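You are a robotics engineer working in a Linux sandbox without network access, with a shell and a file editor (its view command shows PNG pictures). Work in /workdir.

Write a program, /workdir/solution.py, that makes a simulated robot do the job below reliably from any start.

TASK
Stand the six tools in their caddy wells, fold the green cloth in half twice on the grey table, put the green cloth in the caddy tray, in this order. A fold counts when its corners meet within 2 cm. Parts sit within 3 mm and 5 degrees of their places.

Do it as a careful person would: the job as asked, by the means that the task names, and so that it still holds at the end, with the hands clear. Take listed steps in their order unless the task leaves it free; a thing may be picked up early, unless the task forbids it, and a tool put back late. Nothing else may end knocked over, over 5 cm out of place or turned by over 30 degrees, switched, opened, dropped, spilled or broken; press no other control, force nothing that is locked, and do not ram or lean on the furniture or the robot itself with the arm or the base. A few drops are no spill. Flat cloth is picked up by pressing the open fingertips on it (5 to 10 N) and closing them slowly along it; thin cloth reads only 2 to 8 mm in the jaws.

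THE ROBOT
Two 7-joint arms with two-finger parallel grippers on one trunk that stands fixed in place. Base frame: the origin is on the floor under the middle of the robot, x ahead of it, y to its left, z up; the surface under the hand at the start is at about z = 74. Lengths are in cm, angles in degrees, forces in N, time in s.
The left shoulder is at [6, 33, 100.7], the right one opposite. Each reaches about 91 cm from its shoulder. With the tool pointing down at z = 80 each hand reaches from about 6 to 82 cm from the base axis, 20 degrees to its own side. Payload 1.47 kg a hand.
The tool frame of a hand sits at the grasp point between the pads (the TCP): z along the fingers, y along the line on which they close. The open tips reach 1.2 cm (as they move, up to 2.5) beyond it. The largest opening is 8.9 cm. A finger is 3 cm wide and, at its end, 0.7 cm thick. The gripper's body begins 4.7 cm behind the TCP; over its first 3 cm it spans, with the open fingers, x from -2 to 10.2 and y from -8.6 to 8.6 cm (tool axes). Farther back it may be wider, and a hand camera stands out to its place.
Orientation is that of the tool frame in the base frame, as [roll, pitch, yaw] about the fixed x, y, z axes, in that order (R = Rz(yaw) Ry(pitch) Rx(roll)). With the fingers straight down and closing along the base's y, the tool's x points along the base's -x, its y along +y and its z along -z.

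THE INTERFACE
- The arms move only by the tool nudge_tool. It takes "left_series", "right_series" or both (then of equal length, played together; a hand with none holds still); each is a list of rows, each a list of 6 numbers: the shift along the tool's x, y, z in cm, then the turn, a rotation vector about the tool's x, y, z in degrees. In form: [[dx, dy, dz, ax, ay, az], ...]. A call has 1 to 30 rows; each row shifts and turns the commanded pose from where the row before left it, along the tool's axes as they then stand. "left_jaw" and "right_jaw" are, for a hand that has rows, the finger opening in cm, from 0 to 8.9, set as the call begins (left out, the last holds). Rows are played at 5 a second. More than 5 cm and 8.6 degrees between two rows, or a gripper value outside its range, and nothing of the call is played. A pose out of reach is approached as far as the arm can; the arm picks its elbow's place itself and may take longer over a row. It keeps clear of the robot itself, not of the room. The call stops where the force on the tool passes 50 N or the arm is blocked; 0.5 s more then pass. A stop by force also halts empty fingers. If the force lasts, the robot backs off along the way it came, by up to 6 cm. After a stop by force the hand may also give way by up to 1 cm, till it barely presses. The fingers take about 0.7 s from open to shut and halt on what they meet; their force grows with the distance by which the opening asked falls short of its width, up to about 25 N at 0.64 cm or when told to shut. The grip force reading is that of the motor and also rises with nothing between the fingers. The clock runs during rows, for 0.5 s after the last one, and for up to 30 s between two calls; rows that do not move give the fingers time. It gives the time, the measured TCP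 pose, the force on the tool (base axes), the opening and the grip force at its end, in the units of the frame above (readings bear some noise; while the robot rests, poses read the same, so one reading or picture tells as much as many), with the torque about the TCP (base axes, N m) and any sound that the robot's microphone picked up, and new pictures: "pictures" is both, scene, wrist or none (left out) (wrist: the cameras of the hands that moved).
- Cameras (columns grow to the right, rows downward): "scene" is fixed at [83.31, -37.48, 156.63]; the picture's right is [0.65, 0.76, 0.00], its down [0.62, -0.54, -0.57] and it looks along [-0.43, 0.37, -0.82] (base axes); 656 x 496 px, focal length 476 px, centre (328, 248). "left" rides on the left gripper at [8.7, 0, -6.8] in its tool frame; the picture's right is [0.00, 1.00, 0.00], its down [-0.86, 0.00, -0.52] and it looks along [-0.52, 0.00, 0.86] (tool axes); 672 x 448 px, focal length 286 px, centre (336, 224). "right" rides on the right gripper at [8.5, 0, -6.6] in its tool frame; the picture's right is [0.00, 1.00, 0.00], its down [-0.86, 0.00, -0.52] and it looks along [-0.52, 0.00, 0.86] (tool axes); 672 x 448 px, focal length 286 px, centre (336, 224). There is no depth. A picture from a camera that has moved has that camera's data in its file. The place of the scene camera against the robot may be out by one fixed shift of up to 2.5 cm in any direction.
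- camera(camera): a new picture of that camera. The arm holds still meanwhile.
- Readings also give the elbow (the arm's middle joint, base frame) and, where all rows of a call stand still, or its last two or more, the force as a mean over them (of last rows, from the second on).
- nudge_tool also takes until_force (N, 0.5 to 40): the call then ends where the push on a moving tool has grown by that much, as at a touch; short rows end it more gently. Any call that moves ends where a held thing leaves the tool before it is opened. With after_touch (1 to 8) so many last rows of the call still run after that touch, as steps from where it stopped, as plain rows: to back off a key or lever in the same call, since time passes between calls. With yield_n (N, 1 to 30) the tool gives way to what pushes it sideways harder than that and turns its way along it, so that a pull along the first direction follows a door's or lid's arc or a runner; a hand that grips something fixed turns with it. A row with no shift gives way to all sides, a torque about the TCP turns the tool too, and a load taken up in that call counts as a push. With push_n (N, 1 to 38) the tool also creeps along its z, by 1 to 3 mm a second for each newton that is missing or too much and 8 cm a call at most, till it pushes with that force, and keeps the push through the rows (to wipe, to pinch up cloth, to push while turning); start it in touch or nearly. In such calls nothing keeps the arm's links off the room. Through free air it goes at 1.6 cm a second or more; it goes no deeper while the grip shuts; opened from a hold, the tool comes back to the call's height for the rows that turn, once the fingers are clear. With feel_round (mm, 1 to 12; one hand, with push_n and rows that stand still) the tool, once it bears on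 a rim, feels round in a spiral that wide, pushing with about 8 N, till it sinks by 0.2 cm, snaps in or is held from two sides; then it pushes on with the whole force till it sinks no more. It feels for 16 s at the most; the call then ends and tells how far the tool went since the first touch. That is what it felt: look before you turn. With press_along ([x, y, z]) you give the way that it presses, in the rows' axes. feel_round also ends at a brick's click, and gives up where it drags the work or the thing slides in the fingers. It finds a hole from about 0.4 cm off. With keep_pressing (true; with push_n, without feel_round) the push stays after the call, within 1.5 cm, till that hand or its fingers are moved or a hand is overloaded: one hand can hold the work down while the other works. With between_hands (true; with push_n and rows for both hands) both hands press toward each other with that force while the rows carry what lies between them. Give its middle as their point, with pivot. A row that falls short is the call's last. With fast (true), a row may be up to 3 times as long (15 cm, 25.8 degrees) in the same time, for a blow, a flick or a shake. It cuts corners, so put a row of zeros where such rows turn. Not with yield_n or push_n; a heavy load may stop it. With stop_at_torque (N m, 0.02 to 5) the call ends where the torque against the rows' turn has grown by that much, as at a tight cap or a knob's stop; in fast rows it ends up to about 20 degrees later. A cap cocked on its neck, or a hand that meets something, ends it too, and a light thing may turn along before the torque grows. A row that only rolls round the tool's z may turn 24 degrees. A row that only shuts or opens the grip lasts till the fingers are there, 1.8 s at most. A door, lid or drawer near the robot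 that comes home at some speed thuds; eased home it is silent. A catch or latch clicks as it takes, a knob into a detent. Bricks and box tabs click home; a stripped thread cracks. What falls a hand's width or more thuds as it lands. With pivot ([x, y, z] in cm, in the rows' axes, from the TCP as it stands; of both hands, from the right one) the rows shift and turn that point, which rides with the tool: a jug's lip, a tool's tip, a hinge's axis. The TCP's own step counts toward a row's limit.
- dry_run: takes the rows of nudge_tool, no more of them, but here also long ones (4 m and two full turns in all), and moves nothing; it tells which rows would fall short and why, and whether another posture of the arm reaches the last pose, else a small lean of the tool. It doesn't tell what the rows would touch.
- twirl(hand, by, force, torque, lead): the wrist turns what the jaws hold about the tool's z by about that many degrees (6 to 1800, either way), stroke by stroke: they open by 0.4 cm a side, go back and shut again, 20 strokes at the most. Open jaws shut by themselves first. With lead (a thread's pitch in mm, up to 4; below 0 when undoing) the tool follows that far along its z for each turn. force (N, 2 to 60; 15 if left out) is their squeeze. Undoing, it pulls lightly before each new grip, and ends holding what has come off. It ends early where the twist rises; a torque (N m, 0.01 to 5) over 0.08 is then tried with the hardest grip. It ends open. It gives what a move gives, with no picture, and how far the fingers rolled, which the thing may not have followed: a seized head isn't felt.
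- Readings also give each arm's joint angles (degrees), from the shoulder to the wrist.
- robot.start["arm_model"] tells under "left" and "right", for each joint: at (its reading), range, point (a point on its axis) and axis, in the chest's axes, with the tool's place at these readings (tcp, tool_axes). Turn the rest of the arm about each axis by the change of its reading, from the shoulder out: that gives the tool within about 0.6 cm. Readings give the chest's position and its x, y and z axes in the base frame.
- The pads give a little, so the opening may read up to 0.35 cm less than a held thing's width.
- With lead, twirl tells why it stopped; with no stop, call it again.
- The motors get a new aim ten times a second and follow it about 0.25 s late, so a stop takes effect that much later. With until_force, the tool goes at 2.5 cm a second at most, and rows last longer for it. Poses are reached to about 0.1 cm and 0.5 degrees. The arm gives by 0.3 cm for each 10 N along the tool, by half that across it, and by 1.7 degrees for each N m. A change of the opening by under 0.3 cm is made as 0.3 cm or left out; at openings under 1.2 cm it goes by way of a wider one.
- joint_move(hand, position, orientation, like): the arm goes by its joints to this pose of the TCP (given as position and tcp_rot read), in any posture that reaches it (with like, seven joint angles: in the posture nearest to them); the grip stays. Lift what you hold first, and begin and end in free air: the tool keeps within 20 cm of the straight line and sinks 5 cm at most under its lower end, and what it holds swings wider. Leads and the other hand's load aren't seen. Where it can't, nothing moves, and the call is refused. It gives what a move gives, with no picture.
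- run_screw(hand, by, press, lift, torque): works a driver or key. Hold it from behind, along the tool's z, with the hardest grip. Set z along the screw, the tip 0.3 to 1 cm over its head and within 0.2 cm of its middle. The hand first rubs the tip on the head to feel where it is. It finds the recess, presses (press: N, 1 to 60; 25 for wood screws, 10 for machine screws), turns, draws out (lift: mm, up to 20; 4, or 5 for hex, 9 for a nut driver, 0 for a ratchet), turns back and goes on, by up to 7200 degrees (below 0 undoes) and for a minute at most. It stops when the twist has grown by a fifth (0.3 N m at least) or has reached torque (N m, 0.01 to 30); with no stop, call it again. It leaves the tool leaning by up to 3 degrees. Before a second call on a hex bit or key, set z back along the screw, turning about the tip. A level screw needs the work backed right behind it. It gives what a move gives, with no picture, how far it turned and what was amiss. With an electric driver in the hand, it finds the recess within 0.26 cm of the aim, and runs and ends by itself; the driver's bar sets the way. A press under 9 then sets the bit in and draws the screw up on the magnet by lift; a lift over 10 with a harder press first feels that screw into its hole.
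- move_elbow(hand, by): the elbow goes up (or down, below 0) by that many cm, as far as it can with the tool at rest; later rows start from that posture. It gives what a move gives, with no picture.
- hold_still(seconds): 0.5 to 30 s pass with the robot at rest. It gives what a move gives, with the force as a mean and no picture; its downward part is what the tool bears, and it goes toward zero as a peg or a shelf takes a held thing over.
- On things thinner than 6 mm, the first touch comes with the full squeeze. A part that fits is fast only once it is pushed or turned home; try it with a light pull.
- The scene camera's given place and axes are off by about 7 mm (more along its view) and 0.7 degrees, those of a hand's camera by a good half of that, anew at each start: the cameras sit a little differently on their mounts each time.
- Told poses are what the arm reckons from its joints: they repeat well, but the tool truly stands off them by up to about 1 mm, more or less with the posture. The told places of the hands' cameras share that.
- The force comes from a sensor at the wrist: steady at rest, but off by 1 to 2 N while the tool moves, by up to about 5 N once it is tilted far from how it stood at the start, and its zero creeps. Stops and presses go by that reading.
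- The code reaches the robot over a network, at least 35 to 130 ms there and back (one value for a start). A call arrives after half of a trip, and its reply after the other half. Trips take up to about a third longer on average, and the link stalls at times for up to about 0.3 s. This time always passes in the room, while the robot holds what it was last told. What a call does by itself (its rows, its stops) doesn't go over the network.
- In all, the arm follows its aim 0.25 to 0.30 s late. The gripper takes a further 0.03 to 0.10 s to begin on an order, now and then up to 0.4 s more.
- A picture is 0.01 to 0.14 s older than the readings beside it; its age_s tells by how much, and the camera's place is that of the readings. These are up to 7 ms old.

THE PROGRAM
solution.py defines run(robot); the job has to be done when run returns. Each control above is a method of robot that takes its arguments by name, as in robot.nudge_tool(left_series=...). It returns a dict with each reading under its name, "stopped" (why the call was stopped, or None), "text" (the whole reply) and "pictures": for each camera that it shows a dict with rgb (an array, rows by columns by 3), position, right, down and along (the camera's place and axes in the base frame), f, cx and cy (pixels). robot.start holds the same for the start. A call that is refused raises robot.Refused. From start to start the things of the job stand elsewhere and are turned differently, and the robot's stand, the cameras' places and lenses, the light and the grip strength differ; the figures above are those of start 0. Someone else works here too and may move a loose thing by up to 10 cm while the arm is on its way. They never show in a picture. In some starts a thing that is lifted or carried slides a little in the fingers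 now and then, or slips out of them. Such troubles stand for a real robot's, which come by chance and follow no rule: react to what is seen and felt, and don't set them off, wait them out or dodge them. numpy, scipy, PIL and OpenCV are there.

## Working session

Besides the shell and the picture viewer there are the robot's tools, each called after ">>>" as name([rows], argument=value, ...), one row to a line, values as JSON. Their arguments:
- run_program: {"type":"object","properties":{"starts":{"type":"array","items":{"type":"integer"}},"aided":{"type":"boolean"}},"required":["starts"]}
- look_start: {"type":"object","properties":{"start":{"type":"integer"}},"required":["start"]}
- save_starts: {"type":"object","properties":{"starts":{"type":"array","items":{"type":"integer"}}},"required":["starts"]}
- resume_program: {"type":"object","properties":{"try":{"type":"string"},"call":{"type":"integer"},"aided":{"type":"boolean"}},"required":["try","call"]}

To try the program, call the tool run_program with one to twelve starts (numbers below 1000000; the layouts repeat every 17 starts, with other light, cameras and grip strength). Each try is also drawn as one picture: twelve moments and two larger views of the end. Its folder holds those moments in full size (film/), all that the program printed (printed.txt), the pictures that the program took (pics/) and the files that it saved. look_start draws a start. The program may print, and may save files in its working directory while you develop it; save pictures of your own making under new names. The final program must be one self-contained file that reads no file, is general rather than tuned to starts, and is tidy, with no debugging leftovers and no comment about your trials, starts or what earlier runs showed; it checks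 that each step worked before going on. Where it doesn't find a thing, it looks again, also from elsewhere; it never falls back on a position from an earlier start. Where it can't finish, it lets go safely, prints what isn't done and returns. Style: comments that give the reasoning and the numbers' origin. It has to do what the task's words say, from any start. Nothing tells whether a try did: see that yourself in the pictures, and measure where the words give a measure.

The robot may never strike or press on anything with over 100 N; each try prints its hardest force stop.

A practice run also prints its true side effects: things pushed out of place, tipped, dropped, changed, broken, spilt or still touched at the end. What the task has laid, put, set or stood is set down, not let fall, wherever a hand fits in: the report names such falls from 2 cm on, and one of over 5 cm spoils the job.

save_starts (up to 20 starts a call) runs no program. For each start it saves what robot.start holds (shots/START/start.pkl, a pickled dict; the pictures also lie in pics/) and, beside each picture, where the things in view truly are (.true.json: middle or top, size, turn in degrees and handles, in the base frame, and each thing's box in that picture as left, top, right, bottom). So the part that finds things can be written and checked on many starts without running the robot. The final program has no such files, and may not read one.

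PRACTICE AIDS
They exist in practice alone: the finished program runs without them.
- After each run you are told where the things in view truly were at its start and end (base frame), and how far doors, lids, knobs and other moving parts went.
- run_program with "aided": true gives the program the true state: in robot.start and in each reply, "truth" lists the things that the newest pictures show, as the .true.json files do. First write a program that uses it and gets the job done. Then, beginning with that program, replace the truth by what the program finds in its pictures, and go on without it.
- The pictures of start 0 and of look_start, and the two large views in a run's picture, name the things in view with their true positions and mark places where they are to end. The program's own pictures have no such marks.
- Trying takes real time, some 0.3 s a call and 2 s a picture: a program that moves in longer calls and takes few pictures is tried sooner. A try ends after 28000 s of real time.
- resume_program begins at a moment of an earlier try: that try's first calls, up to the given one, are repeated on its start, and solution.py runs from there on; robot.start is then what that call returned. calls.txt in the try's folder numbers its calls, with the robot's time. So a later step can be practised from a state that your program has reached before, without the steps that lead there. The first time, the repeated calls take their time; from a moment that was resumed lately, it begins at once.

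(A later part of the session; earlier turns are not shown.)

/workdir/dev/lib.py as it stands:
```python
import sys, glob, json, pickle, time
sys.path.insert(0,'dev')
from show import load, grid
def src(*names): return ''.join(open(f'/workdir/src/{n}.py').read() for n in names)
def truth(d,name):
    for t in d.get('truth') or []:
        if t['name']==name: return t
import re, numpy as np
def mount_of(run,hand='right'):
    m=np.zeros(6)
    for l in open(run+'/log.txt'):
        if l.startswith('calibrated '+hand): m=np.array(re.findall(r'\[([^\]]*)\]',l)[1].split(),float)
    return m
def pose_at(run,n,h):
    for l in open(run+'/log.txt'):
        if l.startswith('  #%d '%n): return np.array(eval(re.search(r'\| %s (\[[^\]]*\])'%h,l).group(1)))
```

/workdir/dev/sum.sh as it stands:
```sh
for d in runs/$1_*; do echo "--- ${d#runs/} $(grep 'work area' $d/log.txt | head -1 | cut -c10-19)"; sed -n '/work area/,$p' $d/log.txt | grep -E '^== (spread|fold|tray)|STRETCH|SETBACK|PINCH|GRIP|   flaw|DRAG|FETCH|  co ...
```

>>> run_program(starts=[0,1,2,3,4,5,6,8,9,10,12,15], aided=true)

```text
start 0: the program ran to its end; ended at 734 s after 286 calls; force stops 0; side effects: none; picture: runs/025_start0/film.png
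truly, at the start (base frame, cm): putty pot middle [41.5, 10.2, 76.9], turned -91.0 degrees; lens fluid bottle middle [42.1, 17.2, 77.4], turned -91.0 degrees; air blower middle [32.6, 14.3, 79.8], turned -91.0 degrees; red lens brush middle [32.2, 20.8, 78.8], turned -91.0 degrees; screen spray middle [33.0, 7.6, 79.5], turned -91.0 degrees; swab tube middle [41.2, 22.5, 78.5], turned -91.0 degrees; green cloth middle [52.0, -23.1, 75.6], its own corners [[56.9, -13.6, 74.1], [49.6, -18.9, 74.1], [45.6, -36.6, 74.1], [61.5, -19.9, 74.1]], 27% lying open; grey table top [63.5, -37.2, 74.0], turned -90.0 degrees; caddy tray top [37.4, 14.8, 74.4], turned -91.0 degrees; cleaning caddy middle [42.4, 14.7, 75.2], turned -91.0 degrees; thumb nut middle [51.3, 44.2, 83.6], turned -90.0 degrees; scrap tray middle [53.5, 35.5, 75.2], turned -90.0 degrees; battery cell middle [51.3, 47.1, 78.1], turned -90.0 degrees; contact lid middle [51.3, 50.5, 82.2], turned -90.0 degrees; cell frame middle [51.3, 50.5, 81.0], turned -90.0 degrees; scorched cell middle [51.3, 49.4, 78.1], turned -90.0 degrees
truly, at the end (base frame, cm): putty pot middle [54.5, 8.6, 76.9], turned -92.0 degrees; lens fluid bottle middle [49.7, 21.1, 77.4], turned -120.0 degrees; air blower middle [54.6, 15.0, 79.8], turned -91.0 degrees; red lens brush middle [49.6, 14.9, 78.8], turned -91.0 degrees; screen spray middle [54.8, 20.9, 79.5], turned -85.0 degrees; swab tube middle [49.5, 8.7, 78.5], turned -90.0 degrees; green cloth middle [48.0, -25.6, 74.2], its own corners [[61.7, -14.4, 74.2], [62.4, -39.9, 74.1], [32.3, -41.2, 74.3], [35.2, -11.4, 74.1]], 95% lying open; grey table top [63.5, -37.2, 74.0], turned -90.0 degrees; caddy tray top [37.4, 14.8, 74.4], turned -91.0 degrees; cleaning caddy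 middle [42.4, 14.7, 75.2], turned -91.0 degrees
[]
END the cloth won't lie as it should

start 1: the program ran to its end; ended at 315 s after 132 calls; force stops 0; side effects: none; picture: runs/025_start1/film.png
truly, at the start (base frame, cm): putty pot middle [45.2, 3.5, 76.9], turned 52.0 degrees; lens fluid bottle middle [40.5, -1.7, 77.4], turned 52.0 degrees; air blower middle [49.8, -5.2, 79.8], turned 52.0 degrees; red lens brush middle [46.2, -10.6, 78.8], turned 52.0 degrees; screen spray middle [53.5, 0.4, 79.5], turned 52.0 degrees; swab tube middle [38.0, -6.5, 78.5], turned 52.0 degrees; green cloth middle [36.2, -38.8, 76.1], its own corners [[42.7, -30.0, 74.1], [33.1, -36.1, 74.1], [27.5, -49.4, 74.1], [42.8, -38.8, 74.2]], 19% lying open; grey table top [58.5, -47.2, 74.0], turned -90.0 degrees; caddy tray top [45.7, -2.7, 74.4], turned 52.0 degrees; cleaning caddy middle [41.8, 0.4, 75.2], turned 52.0 degrees; thumb nut middle [46.3, 34.2, 83.6], turned -90.0 degrees; scrap tray middle [48.5, 25.5, 75.2], turned -90.0 degrees; battery cell middle [46.3, 37.1, 78.1], turned -90.0 degrees; contact lid middle [46.3, 40.5, 82.2], turned -90.0 degrees; cell frame middle [46.3, 40.5, 81.0], turned -90.0 degrees; powerpack base middle [46.3, 40.5, 79.0], turned -90.0 degrees
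truly, at the end (base frame, cm): screen spray middle [28.1, 2.9, 79.5], turned 52.0 degrees; green cloth middle [39.4, -35.7, 74.2], its own corners [[23.9, -19.5, 74.2], [23.7, -51.0, 74.2], [54.9, -51.5, 74.6], [53.4, -23.0, 75.5]], 98% lying open; grey table top [58.5, -47.2, 74.0], turned -90.0 degrees; caddy tray top [45.7, -2.6, 74.4], turned 52.0 degrees; cleaning caddy middle [41.8, 0.4, 75.2], turned 52.0 degrees
[]
END the cloth won't lie as it should

start 2: the program ran to its end; ended at 792 s after 304 calls; force stops 0; side effects: none; picture: runs/025_start2/film.png
truly, at the start (base frame, cm): putty pot middle [38.2, 14.7, 76.9], turned 87.0 degrees; lens fluid bottle middle [37.2, 7.7, 77.4], turned 87.0 degrees; air blower middle [46.9, 10.1, 79.8], turned 87.0 degrees; red lens brush middle [47.0, 3.6, 78.8], turned 87.0 degrees; screen spray middle [46.8, 16.8, 79.5], turned 87.0 degrees; swab tube middle [37.9, 2.4, 78.5], turned 87.0 degrees; green cloth middle [44.5, -22.7, 75.7], its own corners [[51.0, -13.9, 74.2], [42.4, -20.2, 74.1], [34.7, -29.7, 74.1], [54.2, -20.1, 74.1]], 25% lying open; grey table top [58.5, -42.2, 74.0], turned -90.0 degrees; caddy tray top [42.1, 9.9, 74.4], turned 87.0 degrees; cleaning caddy middle [37.1, 10.2, 75.2], turned 87.0 degrees; thumb nut middle [46.3, 39.2, 83.6], turned -90.0 degrees; scrap tray middle [48.5, 30.5, 75.2], turned -90.0 degrees; contact lid middle [46.3, 45.5, 82.2], turned -90.0 degrees; battery cell middle [46.3, 42.1, 78.1], turned -90.0 degrees; cell frame middle [46.3, 45.5, 81.0], turned -90.0 degrees
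truly, at the end (base frame, cm): putty pot middle [25.3, 17.1, 76.9], turned 87.0 degrees; lens fluid bottle middle [29.5, 4.3, 77.4], turned 42.0 degrees; air blower middle [24.9, 10.7, 79.8], turned 86.0 degrees; red lens brush middle [29.9, 10.3, 78.8], turned 82.0 degrees; screen spray middle [24.6, 4.7, 79.5], turned 86.0 degrees; swab tube middle [30.3, 16.7, 78.5], turned 87.0 degrees; green cloth middle [38.9, -25.8, 74.2], its own corners [[54.1, -41.5, 74.1], [24.2, -39.9, 74.1], [24.2, -14.9, 74.5], [52.3, -13.1, 74.1]], 95% lying open; grey table top [58.5, -42.2, 74.0], turned -90.0 degrees; caddy tray top [42.1, 10.0, 74.4], turned 86.0 degrees; cleaning caddy middle [37.1, 10.3, 75.2], turned 86.0 degrees
[]
END the cloth won't lie as it should

start 3: the program ran to its end; ended at 724 s after 286 calls; force stops 0; side effects: cc cloth is still touched; picture: runs/025_start3/film.png
truly, at the start (base frame, cm): putty pot middle [44.9, 8.7, 76.9], turned 94.0 degrees; lens fluid bottle middle [44.9, 1.7, 77.4], turned 94.0 degrees; air blower middle [54.1, 5.4, 79.8], turned 94.0 degrees; red lens brush middle [55.1, -1.0, 78.8], turned 94.0 degrees; screen spray middle [53.1, 12.1, 79.5], turned 94.0 degrees; swab tube middle [46.3, -3.5, 78.5], turned 94.0 degrees; green cloth middle [39.2, -26.8, 75.6], its own corners [[46.1, -18.1, 74.1], [37.2, -22.1, 74.1], [29.3, -36.1, 74.1], [47.8, -25.8, 74.2]], 25% lying open; grey table top [58.5, -42.2, 74.0], turned -90.0 degrees; caddy tray top [49.4, 4.6, 74.4], turned 94.0 degrees; cleaning caddy middle [44.4, 4.2, 75.2], turned 94.0 degrees; scrap tray middle [48.5, 30.5, 75.2], turned -90.0 degrees; thumb nut middle [46.3, 39.2, 83.6], turned -90.0 degrees; battery cell middle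 [46.3, 42.1, 78.1], turned -90.0 degrees; contact lid middle [46.3, 45.5, 82.2], turned -90.0 degrees; cell frame middle [46.3, 45.5, 81.0], turned -90.0 degrees; powerpack base middle [46.3, 45.5, 79.0], turned -90.0 degrees
truly, at the end (base frame, cm): putty pot middle [27.3, 26.2, 76.9], turned 98.0 degrees; lens fluid bottle middle [34.1, 14.7, 77.4], turned 54.0 degrees; air blower middle [28.2, 19.9, 79.8], turned 99.0 degrees; red lens brush middle [33.1, 20.6, 78.8], turned 98.0 degrees; screen spray middle [29.1, 14.0, 79.5], turned 99.0 degrees; swab tube middle [32.1, 27.0, 78.5], turned 98.0 degrees; green cloth middle [45.1, 1.2, 74.7], its own corners [[58.4, 11.6, 74.2], [60.9, -12.6, 74.1], [30.1, -13.9, 74.1], [37.1, 6.6, 76.9]], 78% lying open; grey table top [58.5, -42.2, 74.0], turned -90.0 degrees; caddy tray top [45.1, 22.9, 74.4], turned 99.0 degrees; cleaning caddy middle [40.2, 22.2, 75.2], turned 99.0 degrees
[]
END the cloth won't lie as it should

start 4: the program ran to its end; ended at 752 s after 299 calls; force stops 0; side effects: none; picture: runs/025_start4/film.png
truly, at the start (base frame, cm): putty pot middle [38.0, -3.3, 76.9], turned -171.0 degrees; lens fluid bottle middle [45.0, -2.7, 77.4], turned -171.0 degrees; air blower middle [40.5, 6.2, 79.8], turned -171.0 degrees; red lens brush middle [46.9, 7.7, 78.8], turned -171.0 degrees; screen spray middle [34.0, 4.7, 79.5], turned -171.0 degrees; swab tube middle [50.1, -0.9, 78.5], turned -171.0 degrees; green cloth middle [44.2, -34.0, 75.8], its own corners [[51.1, -27.5, 74.1], [42.3, -30.9, 74.1], [36.5, -44.6, 74.1], [52.9, -31.3, 74.1]], 21% lying open; grey table top [63.5, -52.2, 74.0], turned -90.0 degrees; caddy tray top [41.8, 1.6, 74.4], turned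 -171.0 degrees; cleaning caddy middle [42.6, -3.4, 75.2], turned -171.0 degrees; thumb nut middle [51.3, 29.2, 83.6], turned -90.0 degrees; scrap tray middle [53.5, 20.5, 75.2], turned -90.0 degrees; battery cell middle [51.3, 32.1, 78.1], turned -90.0 degrees; contact lid middle [51.3, 35.5, 82.2], turned -90.0 degrees; cell frame middle [51.3, 35.5, 81.0], turned -90.0 degrees; scorched cell middle [51.3, 34.4, 78.1], turned -90.0 degrees
truly, at the end (base frame, cm): putty pot middle [38.6, -16.3, 76.9], turned -171.0 degrees; lens fluid bottle middle [49.9, -9.4, 77.4], turned -132.0 degrees; air blower middle [44.8, -15.3, 79.8], turned -171.0 degrees; red lens brush middle [44.1, -10.4, 78.8], turned -164.0 degrees; screen spray middle [50.8, -14.4, 79.5], turned -171.0 degrees; swab tube middle [37.7, -11.3, 78.5], turned -167.0 degrees; green cloth middle [44.0, -41.6, 74.3], its own corners [[51.2, -26.5, 74.2], [51.0, -25.8, 74.1], [51.1, -57.4, 75.0], [50.1, -54.6, 74.3]], 50% lying open; grey table top [63.5, -52.2, 74.0], turned -90.0 degrees; caddy tray top [41.7, 1.6, 74.4], turned -171.0 degrees; cleaning caddy middle [42.5, -3.3, 75.2], turned -171.0 degrees
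[]
END the cloth won't lie as it should

start 5: the program ran to its end; ended at 759 s after 310 calls; force stops 0; side effects: none; picture: runs/025_start5/film.png
truly, at the start (base frame, cm): putty pot middle [39.1, -3.0, 76.9], turned -87.0 degrees; lens fluid bottle middle [39.3, 4.0, 77.4], turned -87.0 degrees; air blower middle [29.9, 0.6, 79.8], turned -87.0 degrees; red lens brush middle [29.1, 7.0, 78.8], turned -87.0 degrees; screen spray middle [30.7, -6.1, 79.5], turned -87.0 degrees; swab tube middle [38.1, 9.2, 78.5], turned -87.0 degrees; green cloth middle [39.4, -24.9, 76.0], its own corners [[46.9, -17.4, 74.6], [37.9, -21.9, 74.1], [34.9, -37.3, 74.1], [45.3, -22.1, 74.1]], 23% lying open; grey table top [58.5, -42.2, 74.0], turned -90.0 degrees; caddy tray top [34.7, 1.3, 74.4], turned -87.0 degrees; cleaning caddy middle [39.7, 1.5, 75.2], turned -87.0 degrees; scrap tray middle [48.5, 30.5, 75.2], turned -90.0 degrees; thumb nut middle [46.3, 39.2, 83.6], turned -90.0 degrees; battery cell middle [46.3, 42.1, 78.1], turned -90.0 degrees; contact lid middle [46.3, 45.5, 82.2], turned -90.0 degrees; cell frame middle [46.3, 45.5, 81.0], turned -90.0 degrees
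truly, at the end (base frame, cm): putty pot middle [52.0, -3.9, 76.9], turned -88.0 degrees; lens fluid bottle middle [46.5, 8.2, 77.4], turned -133.0 degrees; air blower middle [51.8, 2.5, 79.8], turned -87.0 degrees; red lens brush middle [46.8, 2.3, 78.8], turned -87.0 degrees; screen spray middle [51.5, 8.4, 79.5], turned -87.0 degrees; swab tube middle [47.1, -4.2, 78.5], turned -86.0 degrees; green cloth middle [44.9, -26.8, 74.2], its own corners [[60.0, -41.8, 74.1], [33.9, -40.5, 74.1], [29.3, -15.1, 74.1], [57.1, -13.5, 74.7]], 95% lying open; grey table top [58.5, -42.2, 74.0], turned -90.0 degrees; caddy tray top [34.6, 1.3, 74.4], turned -87.0 degrees; cleaning caddy middle [39.6, 1.5, 75.2], turned -87.0 degrees
[]
END the cloth won't lie as it should

start 6: the program ran to its end; ended at 770 s after 313 calls; force stops 0; side effects: none; picture: runs/025_start6/film.png
truly, at the start (base frame, cm): putty pot middle [44.4, 12.8, 76.9], turned 122.0 degrees; lens fluid bottle middle [47.6, 6.6, 77.4], turned 122.0 degrees; air blower middle [54.1, 14.2, 79.8], turned 122.0 degrees; red lens brush middle [58.0, 8.9, 78.8], turned 122.0 degrees; screen spray middle [50.2, 19.6, 79.5], turned 122.0 degrees; swab tube middle [51.3, 2.6, 78.5], turned 122.0 degrees; green cloth middle [44.3, -29.9, 75.6], its own corners [[51.2, -20.2, 74.1], [43.2, -25.9, 74.1], [33.8, -39.2, 74.1], [49.8, -34.7, 74.1]], 24% lying open; grey table top [63.5, -42.2, 74.0], turned -90.0 degrees; caddy tray top [50.3, 11.2, 74.4], turned 122.0 degrees; cleaning caddy middle [46.1, 8.6, 75.2], turned 122.0 degrees; thumb nut middle [51.3, 39.2, 83.6], turned -90.0 degrees; scrap tray middle [53.5, 30.5, 75.2], turned -90.0 degrees; battery cell middle [51.3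, 42.1, 78.1], turned -90.0 degrees; contact lid middle [51.3, 45.5, 82.2], turned -90.0 degrees; cell frame middle [51.3, 45.5, 81.0], turned -90.0 degrees; scorched cell middle [51.3, 44.4, 78.1], turned -90.0 degrees
truly, at the end (base frame, cm): putty pot middle [32.6, 7.1, 76.9], turned 122.0 degrees; lens fluid bottle middle [43.4, -0.7, 77.4], turned 160.0 degrees; air blower middle [36.0, 1.7, 79.8], turned 122.0 degrees; red lens brush middle [40.2, 4.4, 78.8], turned 122.0 degrees; screen spray middle [39.2, -3.4, 79.5], turned 121.0 degrees; swab tube middle [36.8, 9.7, 78.5], turned 121.0 degrees; green cloth middle [47.4, -27.0, 74.2], its own corners [[32.2, -42.9, 74.1], [34.8, -16.0, 74.2], [62.9, -11.3, 74.7], [60.2, -40.5, 74.1]], 96% lying open; grey table top [63.5, -42.2, 74.0], turned -90.0 degrees; caddy tray top [50.3, 11.2, 74.4], turned 122.0 degrees; cleaning caddy middle [46.1, 8.5, 75.2], turned 122.0 degrees
[]
END the cloth won't lie as it should

start 8: the program ran to its end; ended at 587 s after 236 calls; force stops 0; side effects: none; picture: runs/025_start8/film.png
truly, at the start (base frame, cm): putty pot middle [45.4, 12.5, 76.9], turned 91.0 degrees; lens fluid bottle middle [45.1, 5.5, 77.4], turned 91.0 degrees; air blower middle [54.5, 8.7, 79.8], turned 91.0 degrees; red lens brush middle [55.1, 2.2, 78.8], turned 91.0 degrees; screen spray middle [53.8, 15.4, 79.5], turned 91.0 degrees; swab tube middle [46.2, 0.2, 78.5], turned 91.0 degrees; green cloth middle [42.6, -32.7, 75.7], its own corners [[46.6, -23.7, 74.1], [37.8, -29.6, 74.1], [32.4, -40.9, 74.1], [48.3, -34.6, 74.7]], 26% lying open; grey table top [58.5, -47.2, 74.0], turned -90.0 degrees; caddy tray top [49.7, 8.1, 74.4], turned 91.0 degrees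; cleaning caddy middle [44.7, 8.0, 75.2], turned 91.0 degrees; thumb nut middle [46.3, 34.2, 83.6], turned -90.0 degrees; scrap tray middle [48.5, 25.5, 75.2], turned -90.0 degrees; contact lid middle [46.3, 40.5, 82.2], turned -90.0 degrees; cell frame middle [46.3, 40.5, 81.0], turned -90.0 degrees; powerpack base middle [46.3, 40.5, 79.0], turned -90.0 degrees; thumb nut middle [46.3, 46.8, 83.6], turned -90.0 degrees
truly, at the end (base frame, cm): putty pot middle [45.4, 12.5, 76.9], turned 91.0 degrees; lens fluid bottle middle [45.1, 5.5, 77.4], turned 91.0 degrees; air blower middle [54.5, 8.7, 79.8], turned 91.0 degrees; red lens brush middle [55.1, 2.2, 78.8], turned 91.0 degrees; screen spray middle [53.8, 15.4, 79.5], turned 91.0 degrees; green cloth middle [40.9, -35.1, 74.5], its own corners [[47.0, -24.7, 74.1], [46.1, -26.9, 74.3], [47.9, -29.5, 74.1], [48.1, -30.5, 74.1]], 29% lying open; grey table top [58.5, -47.2, 74.0], turned -90.0 degrees; caddy tray top [49.7, 8.1, 74.4], turned 91.0 degrees; cleaning caddy middle [44.7, 8.0, 75.2], turned 91.0 degrees; orange t-shirt middle [83.7, -47.9, 78.4], its own corners (two of the hem, then the upper outer ends) [[74.3, -48.7, 74.3], [84.7, -46.1, 74.2], [75.6, -60.8, 75.2], [76.8, -42.0, 74.1]], the middle of its top edge [94.7, -51.1, 74.5], 12% lying open
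['putty pot', 'screen spray', 'air blower', 'lens fluid bottle', 'red lens brush']
END the cloth won't lie as it should

start 9: the program ran to its end; ended at 601 s after 240 calls; force stops 0; side effects: none; picture: runs/025_start9/film.png
truly, at the start (base frame, cm): putty pot middle [38.2, 2.9, 76.9], turned 152.0 degrees; lens fluid bottle middle [44.2, -0.8, 77.4], turned 152.0 degrees; air blower middle [46.0, 9.0, 79.8], turned 152.0 degrees; red lens brush middle [52.0, 6.5, 78.8], turned 152.0 degrees; screen spray middle [39.8, 11.7, 79.5], turned 152.0 degrees; swab tube middle [49.4, -2.3, 78.5], turned 152.0 degrees; green cloth middle [42.0, -30.6, 75.6], its own corners [[47.5, -22.4, 74.1], [38.0, -27.1, 74.1], [32.3, -38.1, 74.1], [48.2, -32.2, 74.5]], 23% lying open; grey table top [58.5, -47.2, 74.0], turned -90.0 degrees; caddy tray top [44.2, 4.6, 74.4], turned 152.0 degrees; cleaning caddy middle [41.9, 0.1, 75.2], turned 152.0 degrees; thumb nut middle [46.3, 34.2, 83.6], turned -90.0 degrees; scrap tray middle [48.5, 25.5, 75.2], turned -90.0 degrees; battery cell middle [46.3, 37.1, 78.1], turned -90.0 degrees; contact lid middle [46.3, 40.5, 82.2], turned -90.0 degrees; cell frame middle [46.3, 40.5, 81.0], turned -90.0 degrees; powerpack base middle [46.3, 40.5, 79.0], turned -90.0 degrees
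truly, at the end (base frame, cm): putty pot middle [31.0, -7.9, 76.9], turned 152.0 degrees; lens fluid bottle middle [44.3, -9.2, 77.4], turned -170.0 degrees; air blower middle [36.6, -10.8, 79.8], turned 130.0 degrees; red lens brush middle [38.9, -6.4, 78.8], turned 153.0 degrees; screen spray middle [41.9, -13.6, 79.5], turned 153.0 degrees; swab tube middle [33.3, -3.5, 78.5], turned 152.0 degrees; green cloth middle [39.0, -35.6, 74.3], its own corners [[26.4, -21.0, 74.1], [23.6, -51.1, 74.2], [55.4, -50.7, 74.1], [50.6, -24.7, 74.4]], 90% lying open; caddy tray top [44.2, 4.6, 74.4], turned 152.0 degrees; cleaning caddy middle [41.9, 0.1, 75.2], turned 152.0 degrees
[]
END the cloth won't lie as it should

start 10: the program ran to its end; ended at 765 s after 323 calls; force stops 0; side effects: none; picture: runs/025_start10/film.png
truly, at the start (base frame, cm): putty pot middle [42.8, 1.6, 76.9], turned -78.0 degrees; lens fluid bottle middle [41.8, 8.6, 77.4], turned -78.0 degrees; air blower middle [33.2, 3.6, 79.8], turned -78.0 degrees; red lens brush middle [31.3, 9.8, 78.8], turned -78.0 degrees; screen spray middle [35.1, -2.8, 79.5], turned -78.0 degrees; swab tube middle [39.7, 13.5, 78.5], turned -78.0 degrees; green cloth middle [41.6, -29.6, 75.9], its own corners [[47.8, -20.5, 74.1], [38.5, -25.6, 74.1], [31.4, -38.1, 74.1], [44.3, -30.0, 74.2]], 21% lying open; grey table top [58.5, -42.2, 74.0], turned -90.0 degrees; caddy tray top [37.8, 5.1, 74.4], turned -78.0 degrees; cleaning caddy middle [42.7, 6.2, 75.2], turned -78.0 degrees; thumb nut middle [46.3, 39.2, 83.6], turned -90.0 degrees; scrap tray middle [48.5, 30.5, 75.2], turned -90.0 degrees; orange t-shirt middle [83.7, -42.9, 78.4], its own corners (two of the hem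, then the upper outer ends) [[74.3, -43.7, 74.3], [84.7, -41.1, 74.2], [75.6, -55.8, 75.2], [76.8, -37.0, 74.1]], the middle of its top edge [94.7, -46.1, 74.5], 12% lying open
truly, at the end (base frame, cm): putty pot middle [55.8, 2.8, 76.9], turned -78.0 degrees; lens fluid bottle middle [48.3, 14.0, 77.4], turned -121.0 degrees; air blower middle [54.4, 9.1, 79.8], turned -78.0 degrees; red lens brush middle [49.5, 8.1, 78.8], turned -77.0 degrees; swab tube middle [50.9, 1.9, 78.5], turned -78.0 degrees; green cloth middle [40.0, -32.1, 75.0], its own corners [[37.3, -32.9, 74.1], [47.2, -28.9, 74.1], [49.1, -28.6, 74.1], [37.2, -20.0, 74.9]], 32% lying open; grey table top [58.5, -42.2, 74.0], turned -90.0 degrees; caddy tray top [37.8, 5.1, 74.4], turned -78.0 degrees; cleaning caddy middle [42.6, 6.2, 75.2], turned -78.0 degrees; scrap tray middle [48.5, 30.5, 75.2], turned -90.0 degrees
[]
END the cloth won't lie as it should

start 12: the program ran to its end; ended at 657 s after 269 calls; force stops 0; side effects: none; picture: runs/025_start12/film.png
truly, at the start (base frame, cm): putty pot middle [45.7, 4.8, 76.9], turned 11.0 degrees; lens fluid bottle middle [38.8, 3.9, 77.4], turned 11.0 degrees; air blower middle [43.6, -4.8, 79.8], turned 11.0 degrees; red lens brush middle [37.3, -6.6, 78.8], turned 11.0 degrees; screen spray middle [50.0, -3.0, 79.5], turned 11.0 degrees; swab tube middle [33.8, 1.9, 78.5], turned 11.0 degrees; green cloth middle [50.1, -30.1, 75.6], its own corners [[53.5, -19.9, 74.1], [48.6, -26.8, 74.1], [41.5, -42.5, 74.1], [57.3, -30.8, 74.1]], 21% lying open; grey table top [63.5, -42.2, 74.0], turned -90.0 degrees; caddy tray top [42.1, -0.2, 74.4], turned 11.0 degrees; cleaning caddy middle [41.1, 4.7,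 75.2], turned 11.0 degrees; scrap tray middle [53.5, 30.5, 75.2], turned -90.0 degrees; thumb nut middle [51.3, 39.2, 83.6], turned -90.0 degrees; battery cell middle [51.3, 42.1, 78.1], turned -90.0 degrees; contact lid middle [51.3, 45.5, 82.2], turned -90.0 degrees; cell frame middle [51.3, 45.5, 81.0], turned -90.0 degrees
truly, at the end (base frame, cm): putty pot middle [44.7, 17.8, 76.9], turned 11.0 degrees; lens fluid bottle middle [33.4, 10.5, 77.4], turned -34.0 degrees; air blower middle [38.3, 16.5, 79.8], turned 11.0 degrees; red lens brush middle [39.2, 11.6, 78.8], turned 8.0 degrees; screen spray middle [32.5, 15.4, 79.5], turned 11.0 degrees; green cloth middle [56.8, -32.2, 75.0], its own corners [[55.5, -40.0, 74.1], [52.3, -49.0, 74.1], [40.3, -25.5, 74.8], [60.6, -15.0, 75.2]], 55% lying open; grey table top [63.5, -42.2, 74.0], turned -90.0 degrees; orange t-shirt middle [88.7, -42.9, 78.4], its own corners (two of the hem, then the upper outer ends) [[79.3, -43.7, 74.3], [89.7, -41.1, 74.2], [80.6, -55.8, 75.2], [81.8, -37.0, 74.1]], the middle of its top edge [99.7, -46.1, 74.5], 12% lying open; cleaning caddy middle [41.1, 4.7, 75.2], turned 11.0 degrees
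[]
END the cloth won't lie as it should

start 15: the program ran to its end; ended at 776 s after 308 calls; force stops 0; side effects: none; picture: runs/025_start15/film.png
truly, at the start (base frame, cm): putty pot middle [38.6, 13.5, 76.9], turned -125.0 degrees; lens fluid bottle middle [43.1, 18.9, 77.4], turned -125.0 degrees; air blower middle [33.5, 21.9, 79.8], turned -125.0 degrees; red lens brush middle [36.9, 27.5, 78.8], turned -125.0 degrees; screen spray middle [30.1, 16.1, 79.5], turned -125.0 degrees; swab tube middle [45.3, 23.8, 78.5], turned -125.0 degrees; green cloth middle [43.9, -19.5, 75.5], its own corners [[51.0, -10.1, 74.1], [42.5, -16.4, 74.1], [33.3, -31.0, 74.1], [53.4, -23.3, 74.1]], 27% lying open; grey table top [58.5, -32.2, 74.0], turned -90.0 degrees; caddy tray top [37.8, 19.5, 74.4], turned -125.0 degrees; thumb nut middle [46.3, 49.2, 83.6], turned -90.0 degrees; cleaning caddy middle [41.9, 16.7, 75.2], turned -125.0 degrees; scrap tray middle [48.5, 40.5, 75.2], turned -90.0 degrees; battery cell middle [46.3, 52.1, 78.1], turned -90.0 degrees; contact lid middle [46.3, 55.5, 82.2], turned -90.0 degrees; cell frame middle [46.3, 55.5, 81.0], turned -90.0 degrees; powerpack base middle [46.3, 55.5, 79.0], turned -90.0 degrees
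truly, at the end (base frame, cm): putty pot middle [48.5, 4.7, 76.9], turned -131.0 degrees; lens fluid bottle middle [51.4, 17.8, 77.4], turned -95.0 degrees; air blower middle [52.1, 10.1, 79.8], turned -125.0 degrees; red lens brush middle [47.9, 12.9, 78.8], turned -125.0 degrees; screen spray middle [55.5, 15.0, 79.5], turned -125.0 degrees; swab tube middle [44.3, 7.6, 78.5], turned -126.0 degrees; green cloth middle [41.2, -28.6, 74.3], its own corners [[49.6, -43.7, 74.1], [46.6, -13.7, 75.4], [48.4, -13.6, 76.5], [45.4, -42.2, 74.3]], 50% lying open; grey table top [58.5, -32.2, 74.0], turned -90.0 degrees; caddy tray top [37.8, 19.5, 74.4], turned -125.0 degrees; cleaning caddy middle [41.9, 16.7, 75.2], turned -125.0 degrees
[]
END the cloth won't lie as it should
```

```bash
cd /workdir && bash dev/sum.sh 025
```

```text
--- 025_start0  28.0 -11
 a259#85 lA3.6 rC2.8 [0.2 0.27] (39 tips w-1) 
 a522#103 lA4.5 rB2.4 [0.3 0.27] (22 side w1) 
 a965#121  flaw [31.6 31.4 31.3 30.9 ] [0.2 0.4 1.0 0.2 ] 0.9 lD3.3 rC4.4 [0.2 0.15] [0.2 ] (21 side w-1) 
 a991#146  flaw [31.7 31.1 32.1 31.76] [0.2 0.4 1.1 0.24] 1.1 lA4.4 rD4.0 [0.2 0.27] (21 side w-1) 
 a958#164  flaw [29.8 31.7 31.3 29.99] [0.0 1.2 0.3 1.48] 1.3 lB1.1 rC5.7 [0.2 0.32] (21 side w1) 
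 a933#182 lA3.5 rD1.9 [0.2 0.15] [0.2 ] (21 side w-1) 
 a978#207  flaw [31.9 30.9 31.4 30.52] [0.4 1.1 0.2 0.67] 1.5 [0.2 0.27] 
 == fold1 502 [16.0 31.6 0.49] MEET [1.5,3.1,27.6,29.1,30.1,31.5] [43.1 1.87] 221 [[-6.3,13.1,1.2],[-7.2,-14.5,0.3],[-7.9,15.6,0.3],[-7.7,-15.9,0.1]] [0.9 ] 
 == fold2 300 [22.5 16.3 3.38] MEET [3.4,11.1,11.3,13.8,14.1,14.2] [47.7 2.12] 234 [[-3.1,-2.8,0.7],[2.6,9.7,0.2],[-0.5,8.2,0.1],[-11.6,8.4,0.1]] 
 a302#235 lA4.3 [0.6 0.24] (26 tips w1) 
 a648#252 lD2.6 rC5.3 [0.4 0.24] (21 side w-1) 
 a974#270  flaw [30.4 31.0 31.8 30.84] [1.5 0.1 1.2 0.22] 1.5 lA5.5 rB1.2 [0.2 0.44] (21 side w1) 
--- 025_start1  25 -19.71
 a186#83 lA2.7L8 rC3.7 [0.1 0.68] [0.3 ] (23 tips w1) 
 a866#106 lA4.2 rB3.8 [0.2 0.25] (21 side w-1) SB:the left arm doesn't get there SB:the left arm doesn't get there SB:the left arm doesn't get there SB:the left arm doesn't get there SB:the left arm doesn't get there SB:the left arm doesn't get there SB:the left arm doesn't get there SB:the left arm doesn't get there SB:the left arm doesn't get there SB:the left arm doesn't get there 
--- 025_start10  25 -11
 a206#85 lA3.4 rC5.3 [0.0 0.2] [0.3 ] (21 tips w1) 
 a624#108 lB3.7 rC4.3 [0.2 0.26] (21 side w-1) 
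 a970#126  flaw [31.2 30.4 31.0 29.24] [1.0 0.0 1.1 0.26] 0.9 lA5.2 rD0.8 [0.3 0.4] (23 side w1) 
 a978#144  flaw [31.7 29.4 31.6 30.94] [1.0 0.0 0.9 0.42] 1.1 lB3.3 rC4.4 [0.2 0.0] [0.2 ] (21 side w-1) 
 a979#169  flaw [31.5 30.6 31.7 29.69] [1.4 0.3 0.6 0.32] 1.3 lA5.2 rD1.6 [0.2 0.23] (21 side w1) 
 a975#187  flaw [31.8 29.2 31.7 31.2 ] [1.1 0.1 1.0 0.47] 1.5 lB2.8 rC4.6 [0.3 0.26] (20 side w-1) 
 a988#205  flaw [31.9 30.7 31.9 30.02] [0.5 0.2 1.3 0.05] 1.7 lA5.0 rD1.5 [0.2 0.33] (21 side w1) 
 a968#223  flaw [32.0 28.4 31.5 31.46] [0.6 0.2 1.3 0.4 ] 1.9 lB3.5 rC4.2 [0.2 0.17] [0.2 ] (20 side w-1) 
 a977#248  flaw [32.0 30.9 31.5 29.32] [0.9 0.4 1.3 0.17] 2.1 lA3.9 rB2.9 [0.2 0.0] [0.9 ] (21 side w-1) 
 a965#273 lD1.6 rA5.3 [0.2 0.23] (21 side w-1) 
 a996#291  flaw [31.8 30.7 31.7 31.68] [1.0 0.1 0.7 0.78] 2.3 [0.0 0.23] [0.2 ] 
 == fold1 502 [16.1 31.7 0.53] MEET [1.9,1.9,29.7,30.3,30.9,31.4] [33.3 -9.58] 311 [[-6.5,14.9,1.6],[-6.0,-14.8,0.7],[-7.6,15.5,0.2],[-7.4,-15.9,0.1]] [0.9 ] 
--- 025_start12  28.0 -15.
 a204#84 lA2.7L6 rC3.1 [0.0 0.27] [0.0 ] SB:the fingers missed the cloth 
 a237#102 lB4.0 rC3.3 [0.6 0.84] (25 tips w1) 
 a610#119 lA1.5L4 rB3.1 [0.2 0.24] (25 tips w1) 
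 a643#136 lD2.7 rC3.8 [0.2 0.24] (21 side w-1) 
 a989#154  flaw [30.7 30.8 31.7 31.69] [1.1 0.3 0.0 0.35] 0.9 lA4.4L2 rB4.1 [0.2 0.24] (21 side w1) 
 a958#172  flaw [30.6 30.0 31.8 31.24] [0.8 0.0 0.3 0.32] 1.1 lD2.8 rC4.6 [0.2 0.24] (20 side w-1) 
 a990#190  flaw [31.1 30.7 32.3 31.86] [1.0 0.1 0.2 0.32] 1.3 lA4.7L6 rB3.5 [0.3 0.45] (20 side w1) 
 a960#208  flaw [31.5 27.8 32.1 31.29] [0.6 0.3 0.2 0.45] 1.5 lD3.5 rC4.2 [0.2 0.24] (20 side w-1) 
 a995#226  flaw [31.7 31.0 32.1 31.61] [1.0 0.7 0.3 0.2 ] 1.7 [0.2 0.24] 
 == fold1 502 [15.9 31.8 0.76] MEET [0.7,0.7,30.6,30.8,30.8,31.0] [ -4.8 -37.08] 240 [[-7.1,-14.9,1.4],[-6.6,-15.1,0.9],[-7.7,15.7,0.8],[-7.7,15.9,0.1]] [0.9 ] 
 == fold2 320 [24.5 16.3 4.87] MEET [5.2,9.3,12.7,13.0,14.9,17.7] [ -5.2 -40.48] 253 [[0.6,9.2,1.3],[-13.2,-1.9,1.0],[-2.2,5.0,0.1],[1.6,-3.5,0.1]] 
 a321#254 lD2.8 [0.2 0.39] (27 tips w1) 
--- 025_start15  25 -11
 a263#84 lB5.0 rC3.1 [0.3 0.25] (33 tips w-1) 
 a609#102 lA4.9 rB3.5 [0.1 0.28] [0.2 ] (21 side w1) 
 a925#127 lA4.4 rD4.1 [0.3 0.28] (21 side w-1) 
 a985#145  flaw [31.9 31.5 31.7 29.75] [0.3 2.0 0.1 0.74] 0.9 lB3.3 rA3.6 [0.2 0.25] (20 side w-1) 
 a996#163  flaw [31.2 31.6 31.5 31.62] [1.6 0.2 1.2 0.45] 1.1 lC5.3 rD2.3 [0.2 0.15] [0.4 ] (21 side w1) 
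 a996#188  flaw [31.5 31.7 32.0 31.52] [1.8 0.2 1.0 0.43] 1.3 lC4.3 rD3.1 [0.3 0.33] (21 side w1) 
 a993#206  flaw [31.5 31.7 32. 31.47] [1.6 0.2 1.9 0.46] 1.5 lC3.4 rD3.3 [0.3 0.28] (20 side w1) 
 a992#224  flaw [31.5 31.3 31.5 31.67] [1.7 0.3 1.6 0.52] 1.7 lC3.4L2 rD3.4 [0.2 0.25] (20 side w1) 
 a979#242  flaw [31.6 29.8 30.5 31.74] [1.9 0.3 0.7 0.42] 1.9 lB3.0 rA3.5 [0.3 0.4] (20 side w-1) 
 a991#260  flaw [31.6 30.8 32.1 31.76] [1.7 0.3 1.5 0.4 ] 2.1 lC3.5 rD3.1 [0.2 0.25] (21 side w1) 
 a993#278  flaw [31.6 31.6 31.9 31.29] [1.6 0.2 1.8 0.46] 2.3 lB2.8 rA3.3 [0.2 0.2] (20 side w-1) 
 a990#296  flaw [31.3 31.5 31.6 31.49] [1.8 0.2 1.8 0.48] 2.5 [0.2 0.2] 
--- 025_start2  25 -11
 a238#83 lA3.6 rC3.1 [0.2 0.81] (34 tips w-1) 
 a572#101 lA5.2 rB1.2 [0.3 0.29] (21 side w1) 
 a945#119  flaw [30.9 28.0 31.2 30.5 ] [0.2 0.3 1.1 0.08] 0.9 lD3.9 rC4.2 [0.2 0.36] (21 side w-1) 
 a987#137  flaw [31.6 30.6 31.7 31.37] [0.2 0.2 1.1 0.19] 1.1 lA3.9 rD4.2 [0.3 0.23] (21 side w-1) 
 a979#155  flaw [31.7 31.5 30.4 32.02] [0.3 1.1 0.3 2.29] 1.3 lB1.3 rC5.2 [0.2 0.23] (21 side w1) 
 a987#173  flaw [31.8 31.9 31.9 31.41] [0.4 1.2 0.6 2.23] 1.5 lA3.5 rD2.7 [0.2 0.29] (20 side w-1) 
 a992#191  flaw [32.0 31.7 31.3 31.59] [0.3 1.2 0.6 1.78] 1.7 lB2.9 rC4.1 [0.3 0.31] (21 side w1) 
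 a980#209  flaw [32.0 29.9 31.8 31.39] [0.4 1.2 0.2 1.94] 1.9 lB1.6 rC3.5 [0.2 0.16] [0.2 ] (21 side w1) 
 a963#234  flaw [32.0 29.3 31.5 31.11] [0.4 1.2 1.1 1.9 ] 2.1 lB2.8 rA4.4 [0.2 0.57] (20 side w-1) 
 a956#252 lC3.7 rD3.0 [0.2 0.44] (20 side w1) 
 a978#270  flaw [32.0 31.7 30.6 31.08] [0.8 0.5 1.8 0.53] 2.3 lB3.3 rA3.9 [0.2 0.39] (20 side w-1) 
 a960#288 lC5.4 rB1.8 [0.4 0.29] (21 side w-1) 
--- 025_start3  25 -11
 a242#83 lB3.0 rC3.0 [0.7 0.28] (28 tips w1) 
 a652#100 lA2.9 rB3.1 [0.6 0.24] (23 tips w1) 
 a791#117 lD4.6 rC1.6 [0.4 0.28] (21 side w-1) 
 a954#135 lA1.0 rB3.2 [0.4 0.48] (21 side w1) 
 a947#153 lD4.8 rC1.5 [0.2 0.28] (21 side w-1) 
 a950#171 lA0.1 rB2.7 [0.4 0.32] (21 side w1) 
 a958#189 lA0.7L2 rB3.2 [0.3 0.28] (21 side w1) 
 a966#207 lA0.8L2 rB3.3 [0.3 0.41] (21 side w1) 
 a958#225 lA0.7L2 rB3.2 [0.2 0.36] (21 side w1) 
 a962#243 lD4.9 rC1.6 [0.2 0.24] (21 side w-1) 
 a879#261 lA0.7 rB3.0 [0.4 0.41] (21 side w1) 
 a960#279  DRAG [ 0. 28.5] 
--- 025_start4  28.0 -23.
 a206#85 lB3.8 rC3.5 [0.6 0.21] (22 tips w1) 
 a691#102 lA2.8 rC3.4 [0.8 0.27] (35 tips w-1) 
 a619#119 lA1.0 rD3.6 [0.2 0.36] (21 side w1) 
 a875#137 lB2.3 rC5.4 [0.2 0.27] (21 side w-1) 
 a967#155  flaw [31.3 31. 30.4 31.61] [0.1 0.9 0.8 1.06] 0.9 lB4.5 rC3.2 [0.2 0.32] (21 side w-1) 
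 a972#173  flaw [31.0 30.9 30.7 31.16] [0.0 1.0 1.2 0.4 ] 1.1 lB4.4 rC3.4 [0.2 0.36] (21 side w-1) 
 a973#191  flaw [30.9 31.1 30.6 31.3 ] [0.2 1.0 1.3 0.21] 1.3 lB4.2 rC3.9 [0.2 0.32] (21 side w-1) 
 a971#209  flaw [31.0 31.0 30.4 31.24] [0.1 1.0 1.4 0.14] 1.5 lB4.2 rC4.0 [0.2 0.36] (21 side w-1) 
 a976#227  flaw [31.5 31.1 30.4 31.24] [0.2 1.0 1.4 0.06] 1.7 lB4.3 rC3.9 [0.2 0.27] (21 side w-1) 
 a976#245  flaw [31.3 30.8 30.4 31.29] [0.2 1.0 1.6 0.03] 1.9 lB4.2 rC4.0 [0.3 0.23] (21 side w-1) 
 a975#263  flaw [31.3 31. 30.6 31.24] [0.3 1.0 1.6 0.06] 2.1 lB4.2 rC4.0 [0.3 0.23] (21 side w-1) 
 a980#281  flaw [31.6 31.1 30.5 31.34] [0.2 1.1 1.6 0.06] 2.3 [0.2 0.0] [0.2 ] 
--- 025_start5  25 -12.26
 a231#82 lA4.8 rC2.8 [0.2 0.28] (38 tips w-1) 
 a515#100 lA4.4 rB3.1 [0.2 0.28] (21 side w1) 
 a957#118  flaw [31.6 30.4 31.6 30.68] [0.6 0.3 1.2 0.17] 0.9 lD3.3 rC4.1 [0.2 0.24] (21 side w-1) 
 a972#136  flaw [31.5 30.3 32.3 30.48] [1.1 0.3 1.4 0.32] 1.1 lA3.6 rB3.4 [0.2 0.28] (21 side w1) 
 a967#154  flaw [31.7 30.5 32.2 30.11] [1.0 0.2 1.7 0.49] 1.3 lA5.2 rD2.6 [0.2 0.0] [0.2 ] (21 side w-1) 
 a984#179  flaw [31.3 32.0 31.3 31.3 ] [0.4 1.5 0.3 1.67] 1.5 lB1.6 rC5.4 [0.3 0.28] (21 side w1) 
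 a973#197  flaw [30.2 29.9 31.7 31.14] [0.3 0.4 0.0 1.72] 1.7 lB3.7 rA3.7 [0.2 0.24] (20 side w-1) 
 a896#215 lC3.7 rD2.8 [0.2 0.24] (20 side w1) 
 a952#233 lB1.8 rA2.8 [0.4 0.28] (21 side w-1) 
 a920#251  flaw [29.1 30.5 30.7 27.67] [0.1 0.6 1.4 0.09] 1.9 lB1.1 rA3.3 [0.5 0.16] [0.2 ] (20 side w-1) 
 a896#276 lC0.5 rB2.6 [0.3 0.2] (21 side w-1) 
 a905#294 lD2.9 rA3.1 [0.2 0.56] (21 side w1) 
--- 025_start6  28.0 -11.
 a227#84 lA3.4 rC2.9 [0.0 0.29] [0.2 ] (33 tips w-1) 
 a569#110 lA4.3 rB3.7 [0.3 0.25] (21 side w1) 
 a973#128  flaw [31.2 31.8 31.3 31. ] [0.2 0.4 2.0 0.1 ] 0.9 lD3.4 rC4.3 [0.2 0.25] (21 side w-1) 
 a988#146  flaw [31.7 31.8 31.5 31.91] [0.4 0.4 2.0 0.26] 1.1 lA4.4 rD4.1 [0.3 0.25] (21 side w-1) 
 a978#164  flaw [30.6 31.7 32.1 32.21] [0.4 1.9 0.2 2.26] 1.3 lB3.3 rC3.5 [0.2 0.29] (20 side w1) 
 a973#182  flaw [30.3 30.7 32.1 31.88] [0.3 1.8 0.2 2.25] 1.5 lA3.2 rD3.0 [0.1 0.29] [0.2 ] (21 side w-1) 
 a951#207  flaw [31.1 31.6 31.7 32.27] [0.3 1.9 1.3 2.2 ] 1.7 lB2.3 rC2.7 [0.4 0.25] (20 side w1) 
 a980#225  flaw [30.7 31.1 32.1 31.71] [0.5 1.9 0.2 2.11] 1.9 lA3.3 rD2.8 [0.2 0.25] (20 side w-1) 
 a926#243 lB3.7 rA3.0 [0.2 0.25] (21 side w-1) 
 a968#261  flaw [30.9 31.6 31.4 31.09] [2.1 0.5 2.0 0.46] 2.1 lC3.2 rD3.0 [0.2 0.61] (20 side w1) 
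 a978#279  flaw [31.4 32.1 31.0 31.49] [2.2 0.4 1.9 0.48] 2.3 lB3.8 rA2.6 [0.2 0.36] (21 side w-1) 
 a954#297 lC3.5 rD2.8 [0.3 0.32] (20 side w1) 
--- 025_start8  25 -11
 a249#43 lA3.2 rC3.2 [0.3 0.24] (26 tips w1) 
 a505#60 lA5.2L12 rC4.5 [0.2 0.21] (23 side w1) 
 a747#78 lA3.7 rB2.8 [0.3 0.28] (22 side w-1) 
 a928#96  flaw [26.7 29.9 31.4 31.33] [0.2 0.2 0.1 0.39] 0.9 lA3.9 rB4.1 [0.3 0.24] (21 side w-1) 
 a921#114 lD2.8 rC4.9 [0.2 0.21] (21 side w1) 
 a924#132 lA3.7 rB4.5 [0.2 0.21] (21 side w-1) 
 a989#150  flaw [31.8 31.4 30.0 30.95] [0.3 0.9 0.2 0.23] 1.1 lD3.3 rC4.4 [0.3 0.32] (21 side w1) 
 a977#168  flaw [31.7 30.9 30.7 30.56] [0.4 1.5 0.1 0.13] 1.3 lA3.5 rB3.9 [0.3 0.28] (21 side w-1) 
 a993#186  flaw [32.2 30.2 31.7 31.38] [0.3 0.9 0.0 0.43] 1.5 [0.1 0.28] [0.2 ] 
 == fold1 506 [16.0 31.8 0.59] MEET [0.7,3.2,28.7,29.3,31.7,32.3] [-36.0 4.45] 206 [[-7.3,16.2,0.5],[-6.3,-13.1,0.4],[-7.4,15.6,0.1],[-7.2,-16.1,0.1]] [0.8 ] 
 == fold2 294 [18.9 16.7 1.66] MEET [0.8,2.2,3.1,3.9,4.5,5.2] [-41.7 4.97] 219 [[-7.7,5.5,0.3],[-9.4,6.7,0.1],[-4.9,7.0,0.1],[-4.2,7.2,0.1]] 
 a296#220 lB0.8 [0.0 0.17] [0.0 0.24] SB:the fingers missed the cloth 
--- 025_start9  25 -21.17
 a223#83 lA3.5 rC2.9 [0.3 0.64] (25 tips w1) 
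 a522#100 lD3.1L26 rB2.9 [0.2 0.0] [0.2 ] (30 tips w-1) 
 a566#123 lD1.6 rC2.9 [0.2 0.28] (24 side w1) 
 a905#141 lA3.1 rB4.2 [0.0 0.25] [0.3 ] (21 side w-1) 
 a916#166 lA3.6 rB4.2 [0.3 0.28] (21 side w-1) 
 a920#184 lA3.7 rB4.1 [0.4 0.25] (20 side w-1) 
 a905#202 lD0.2L12 rC2.7 [0.2 0.25] (21 side w1) 
 a911#220 lA3.8 rB4.0 [0.6 0.25] (20 side w-1) SB:the left arm doesn't get there SB:the left arm doesn't get there SB:the left arm doesn't get there SB:the left arm doesn't get there 
```

```bash
cd /workdir && HALF=20 python3 dev/top.py 6 '025_start0:121,146,164,182,207,221' '025_start15:127,145,163,188,206,224' '025_start6:110,128,146,164,182,207' '025_start12:136,154,172,190,226,240'
```

```text
24
```

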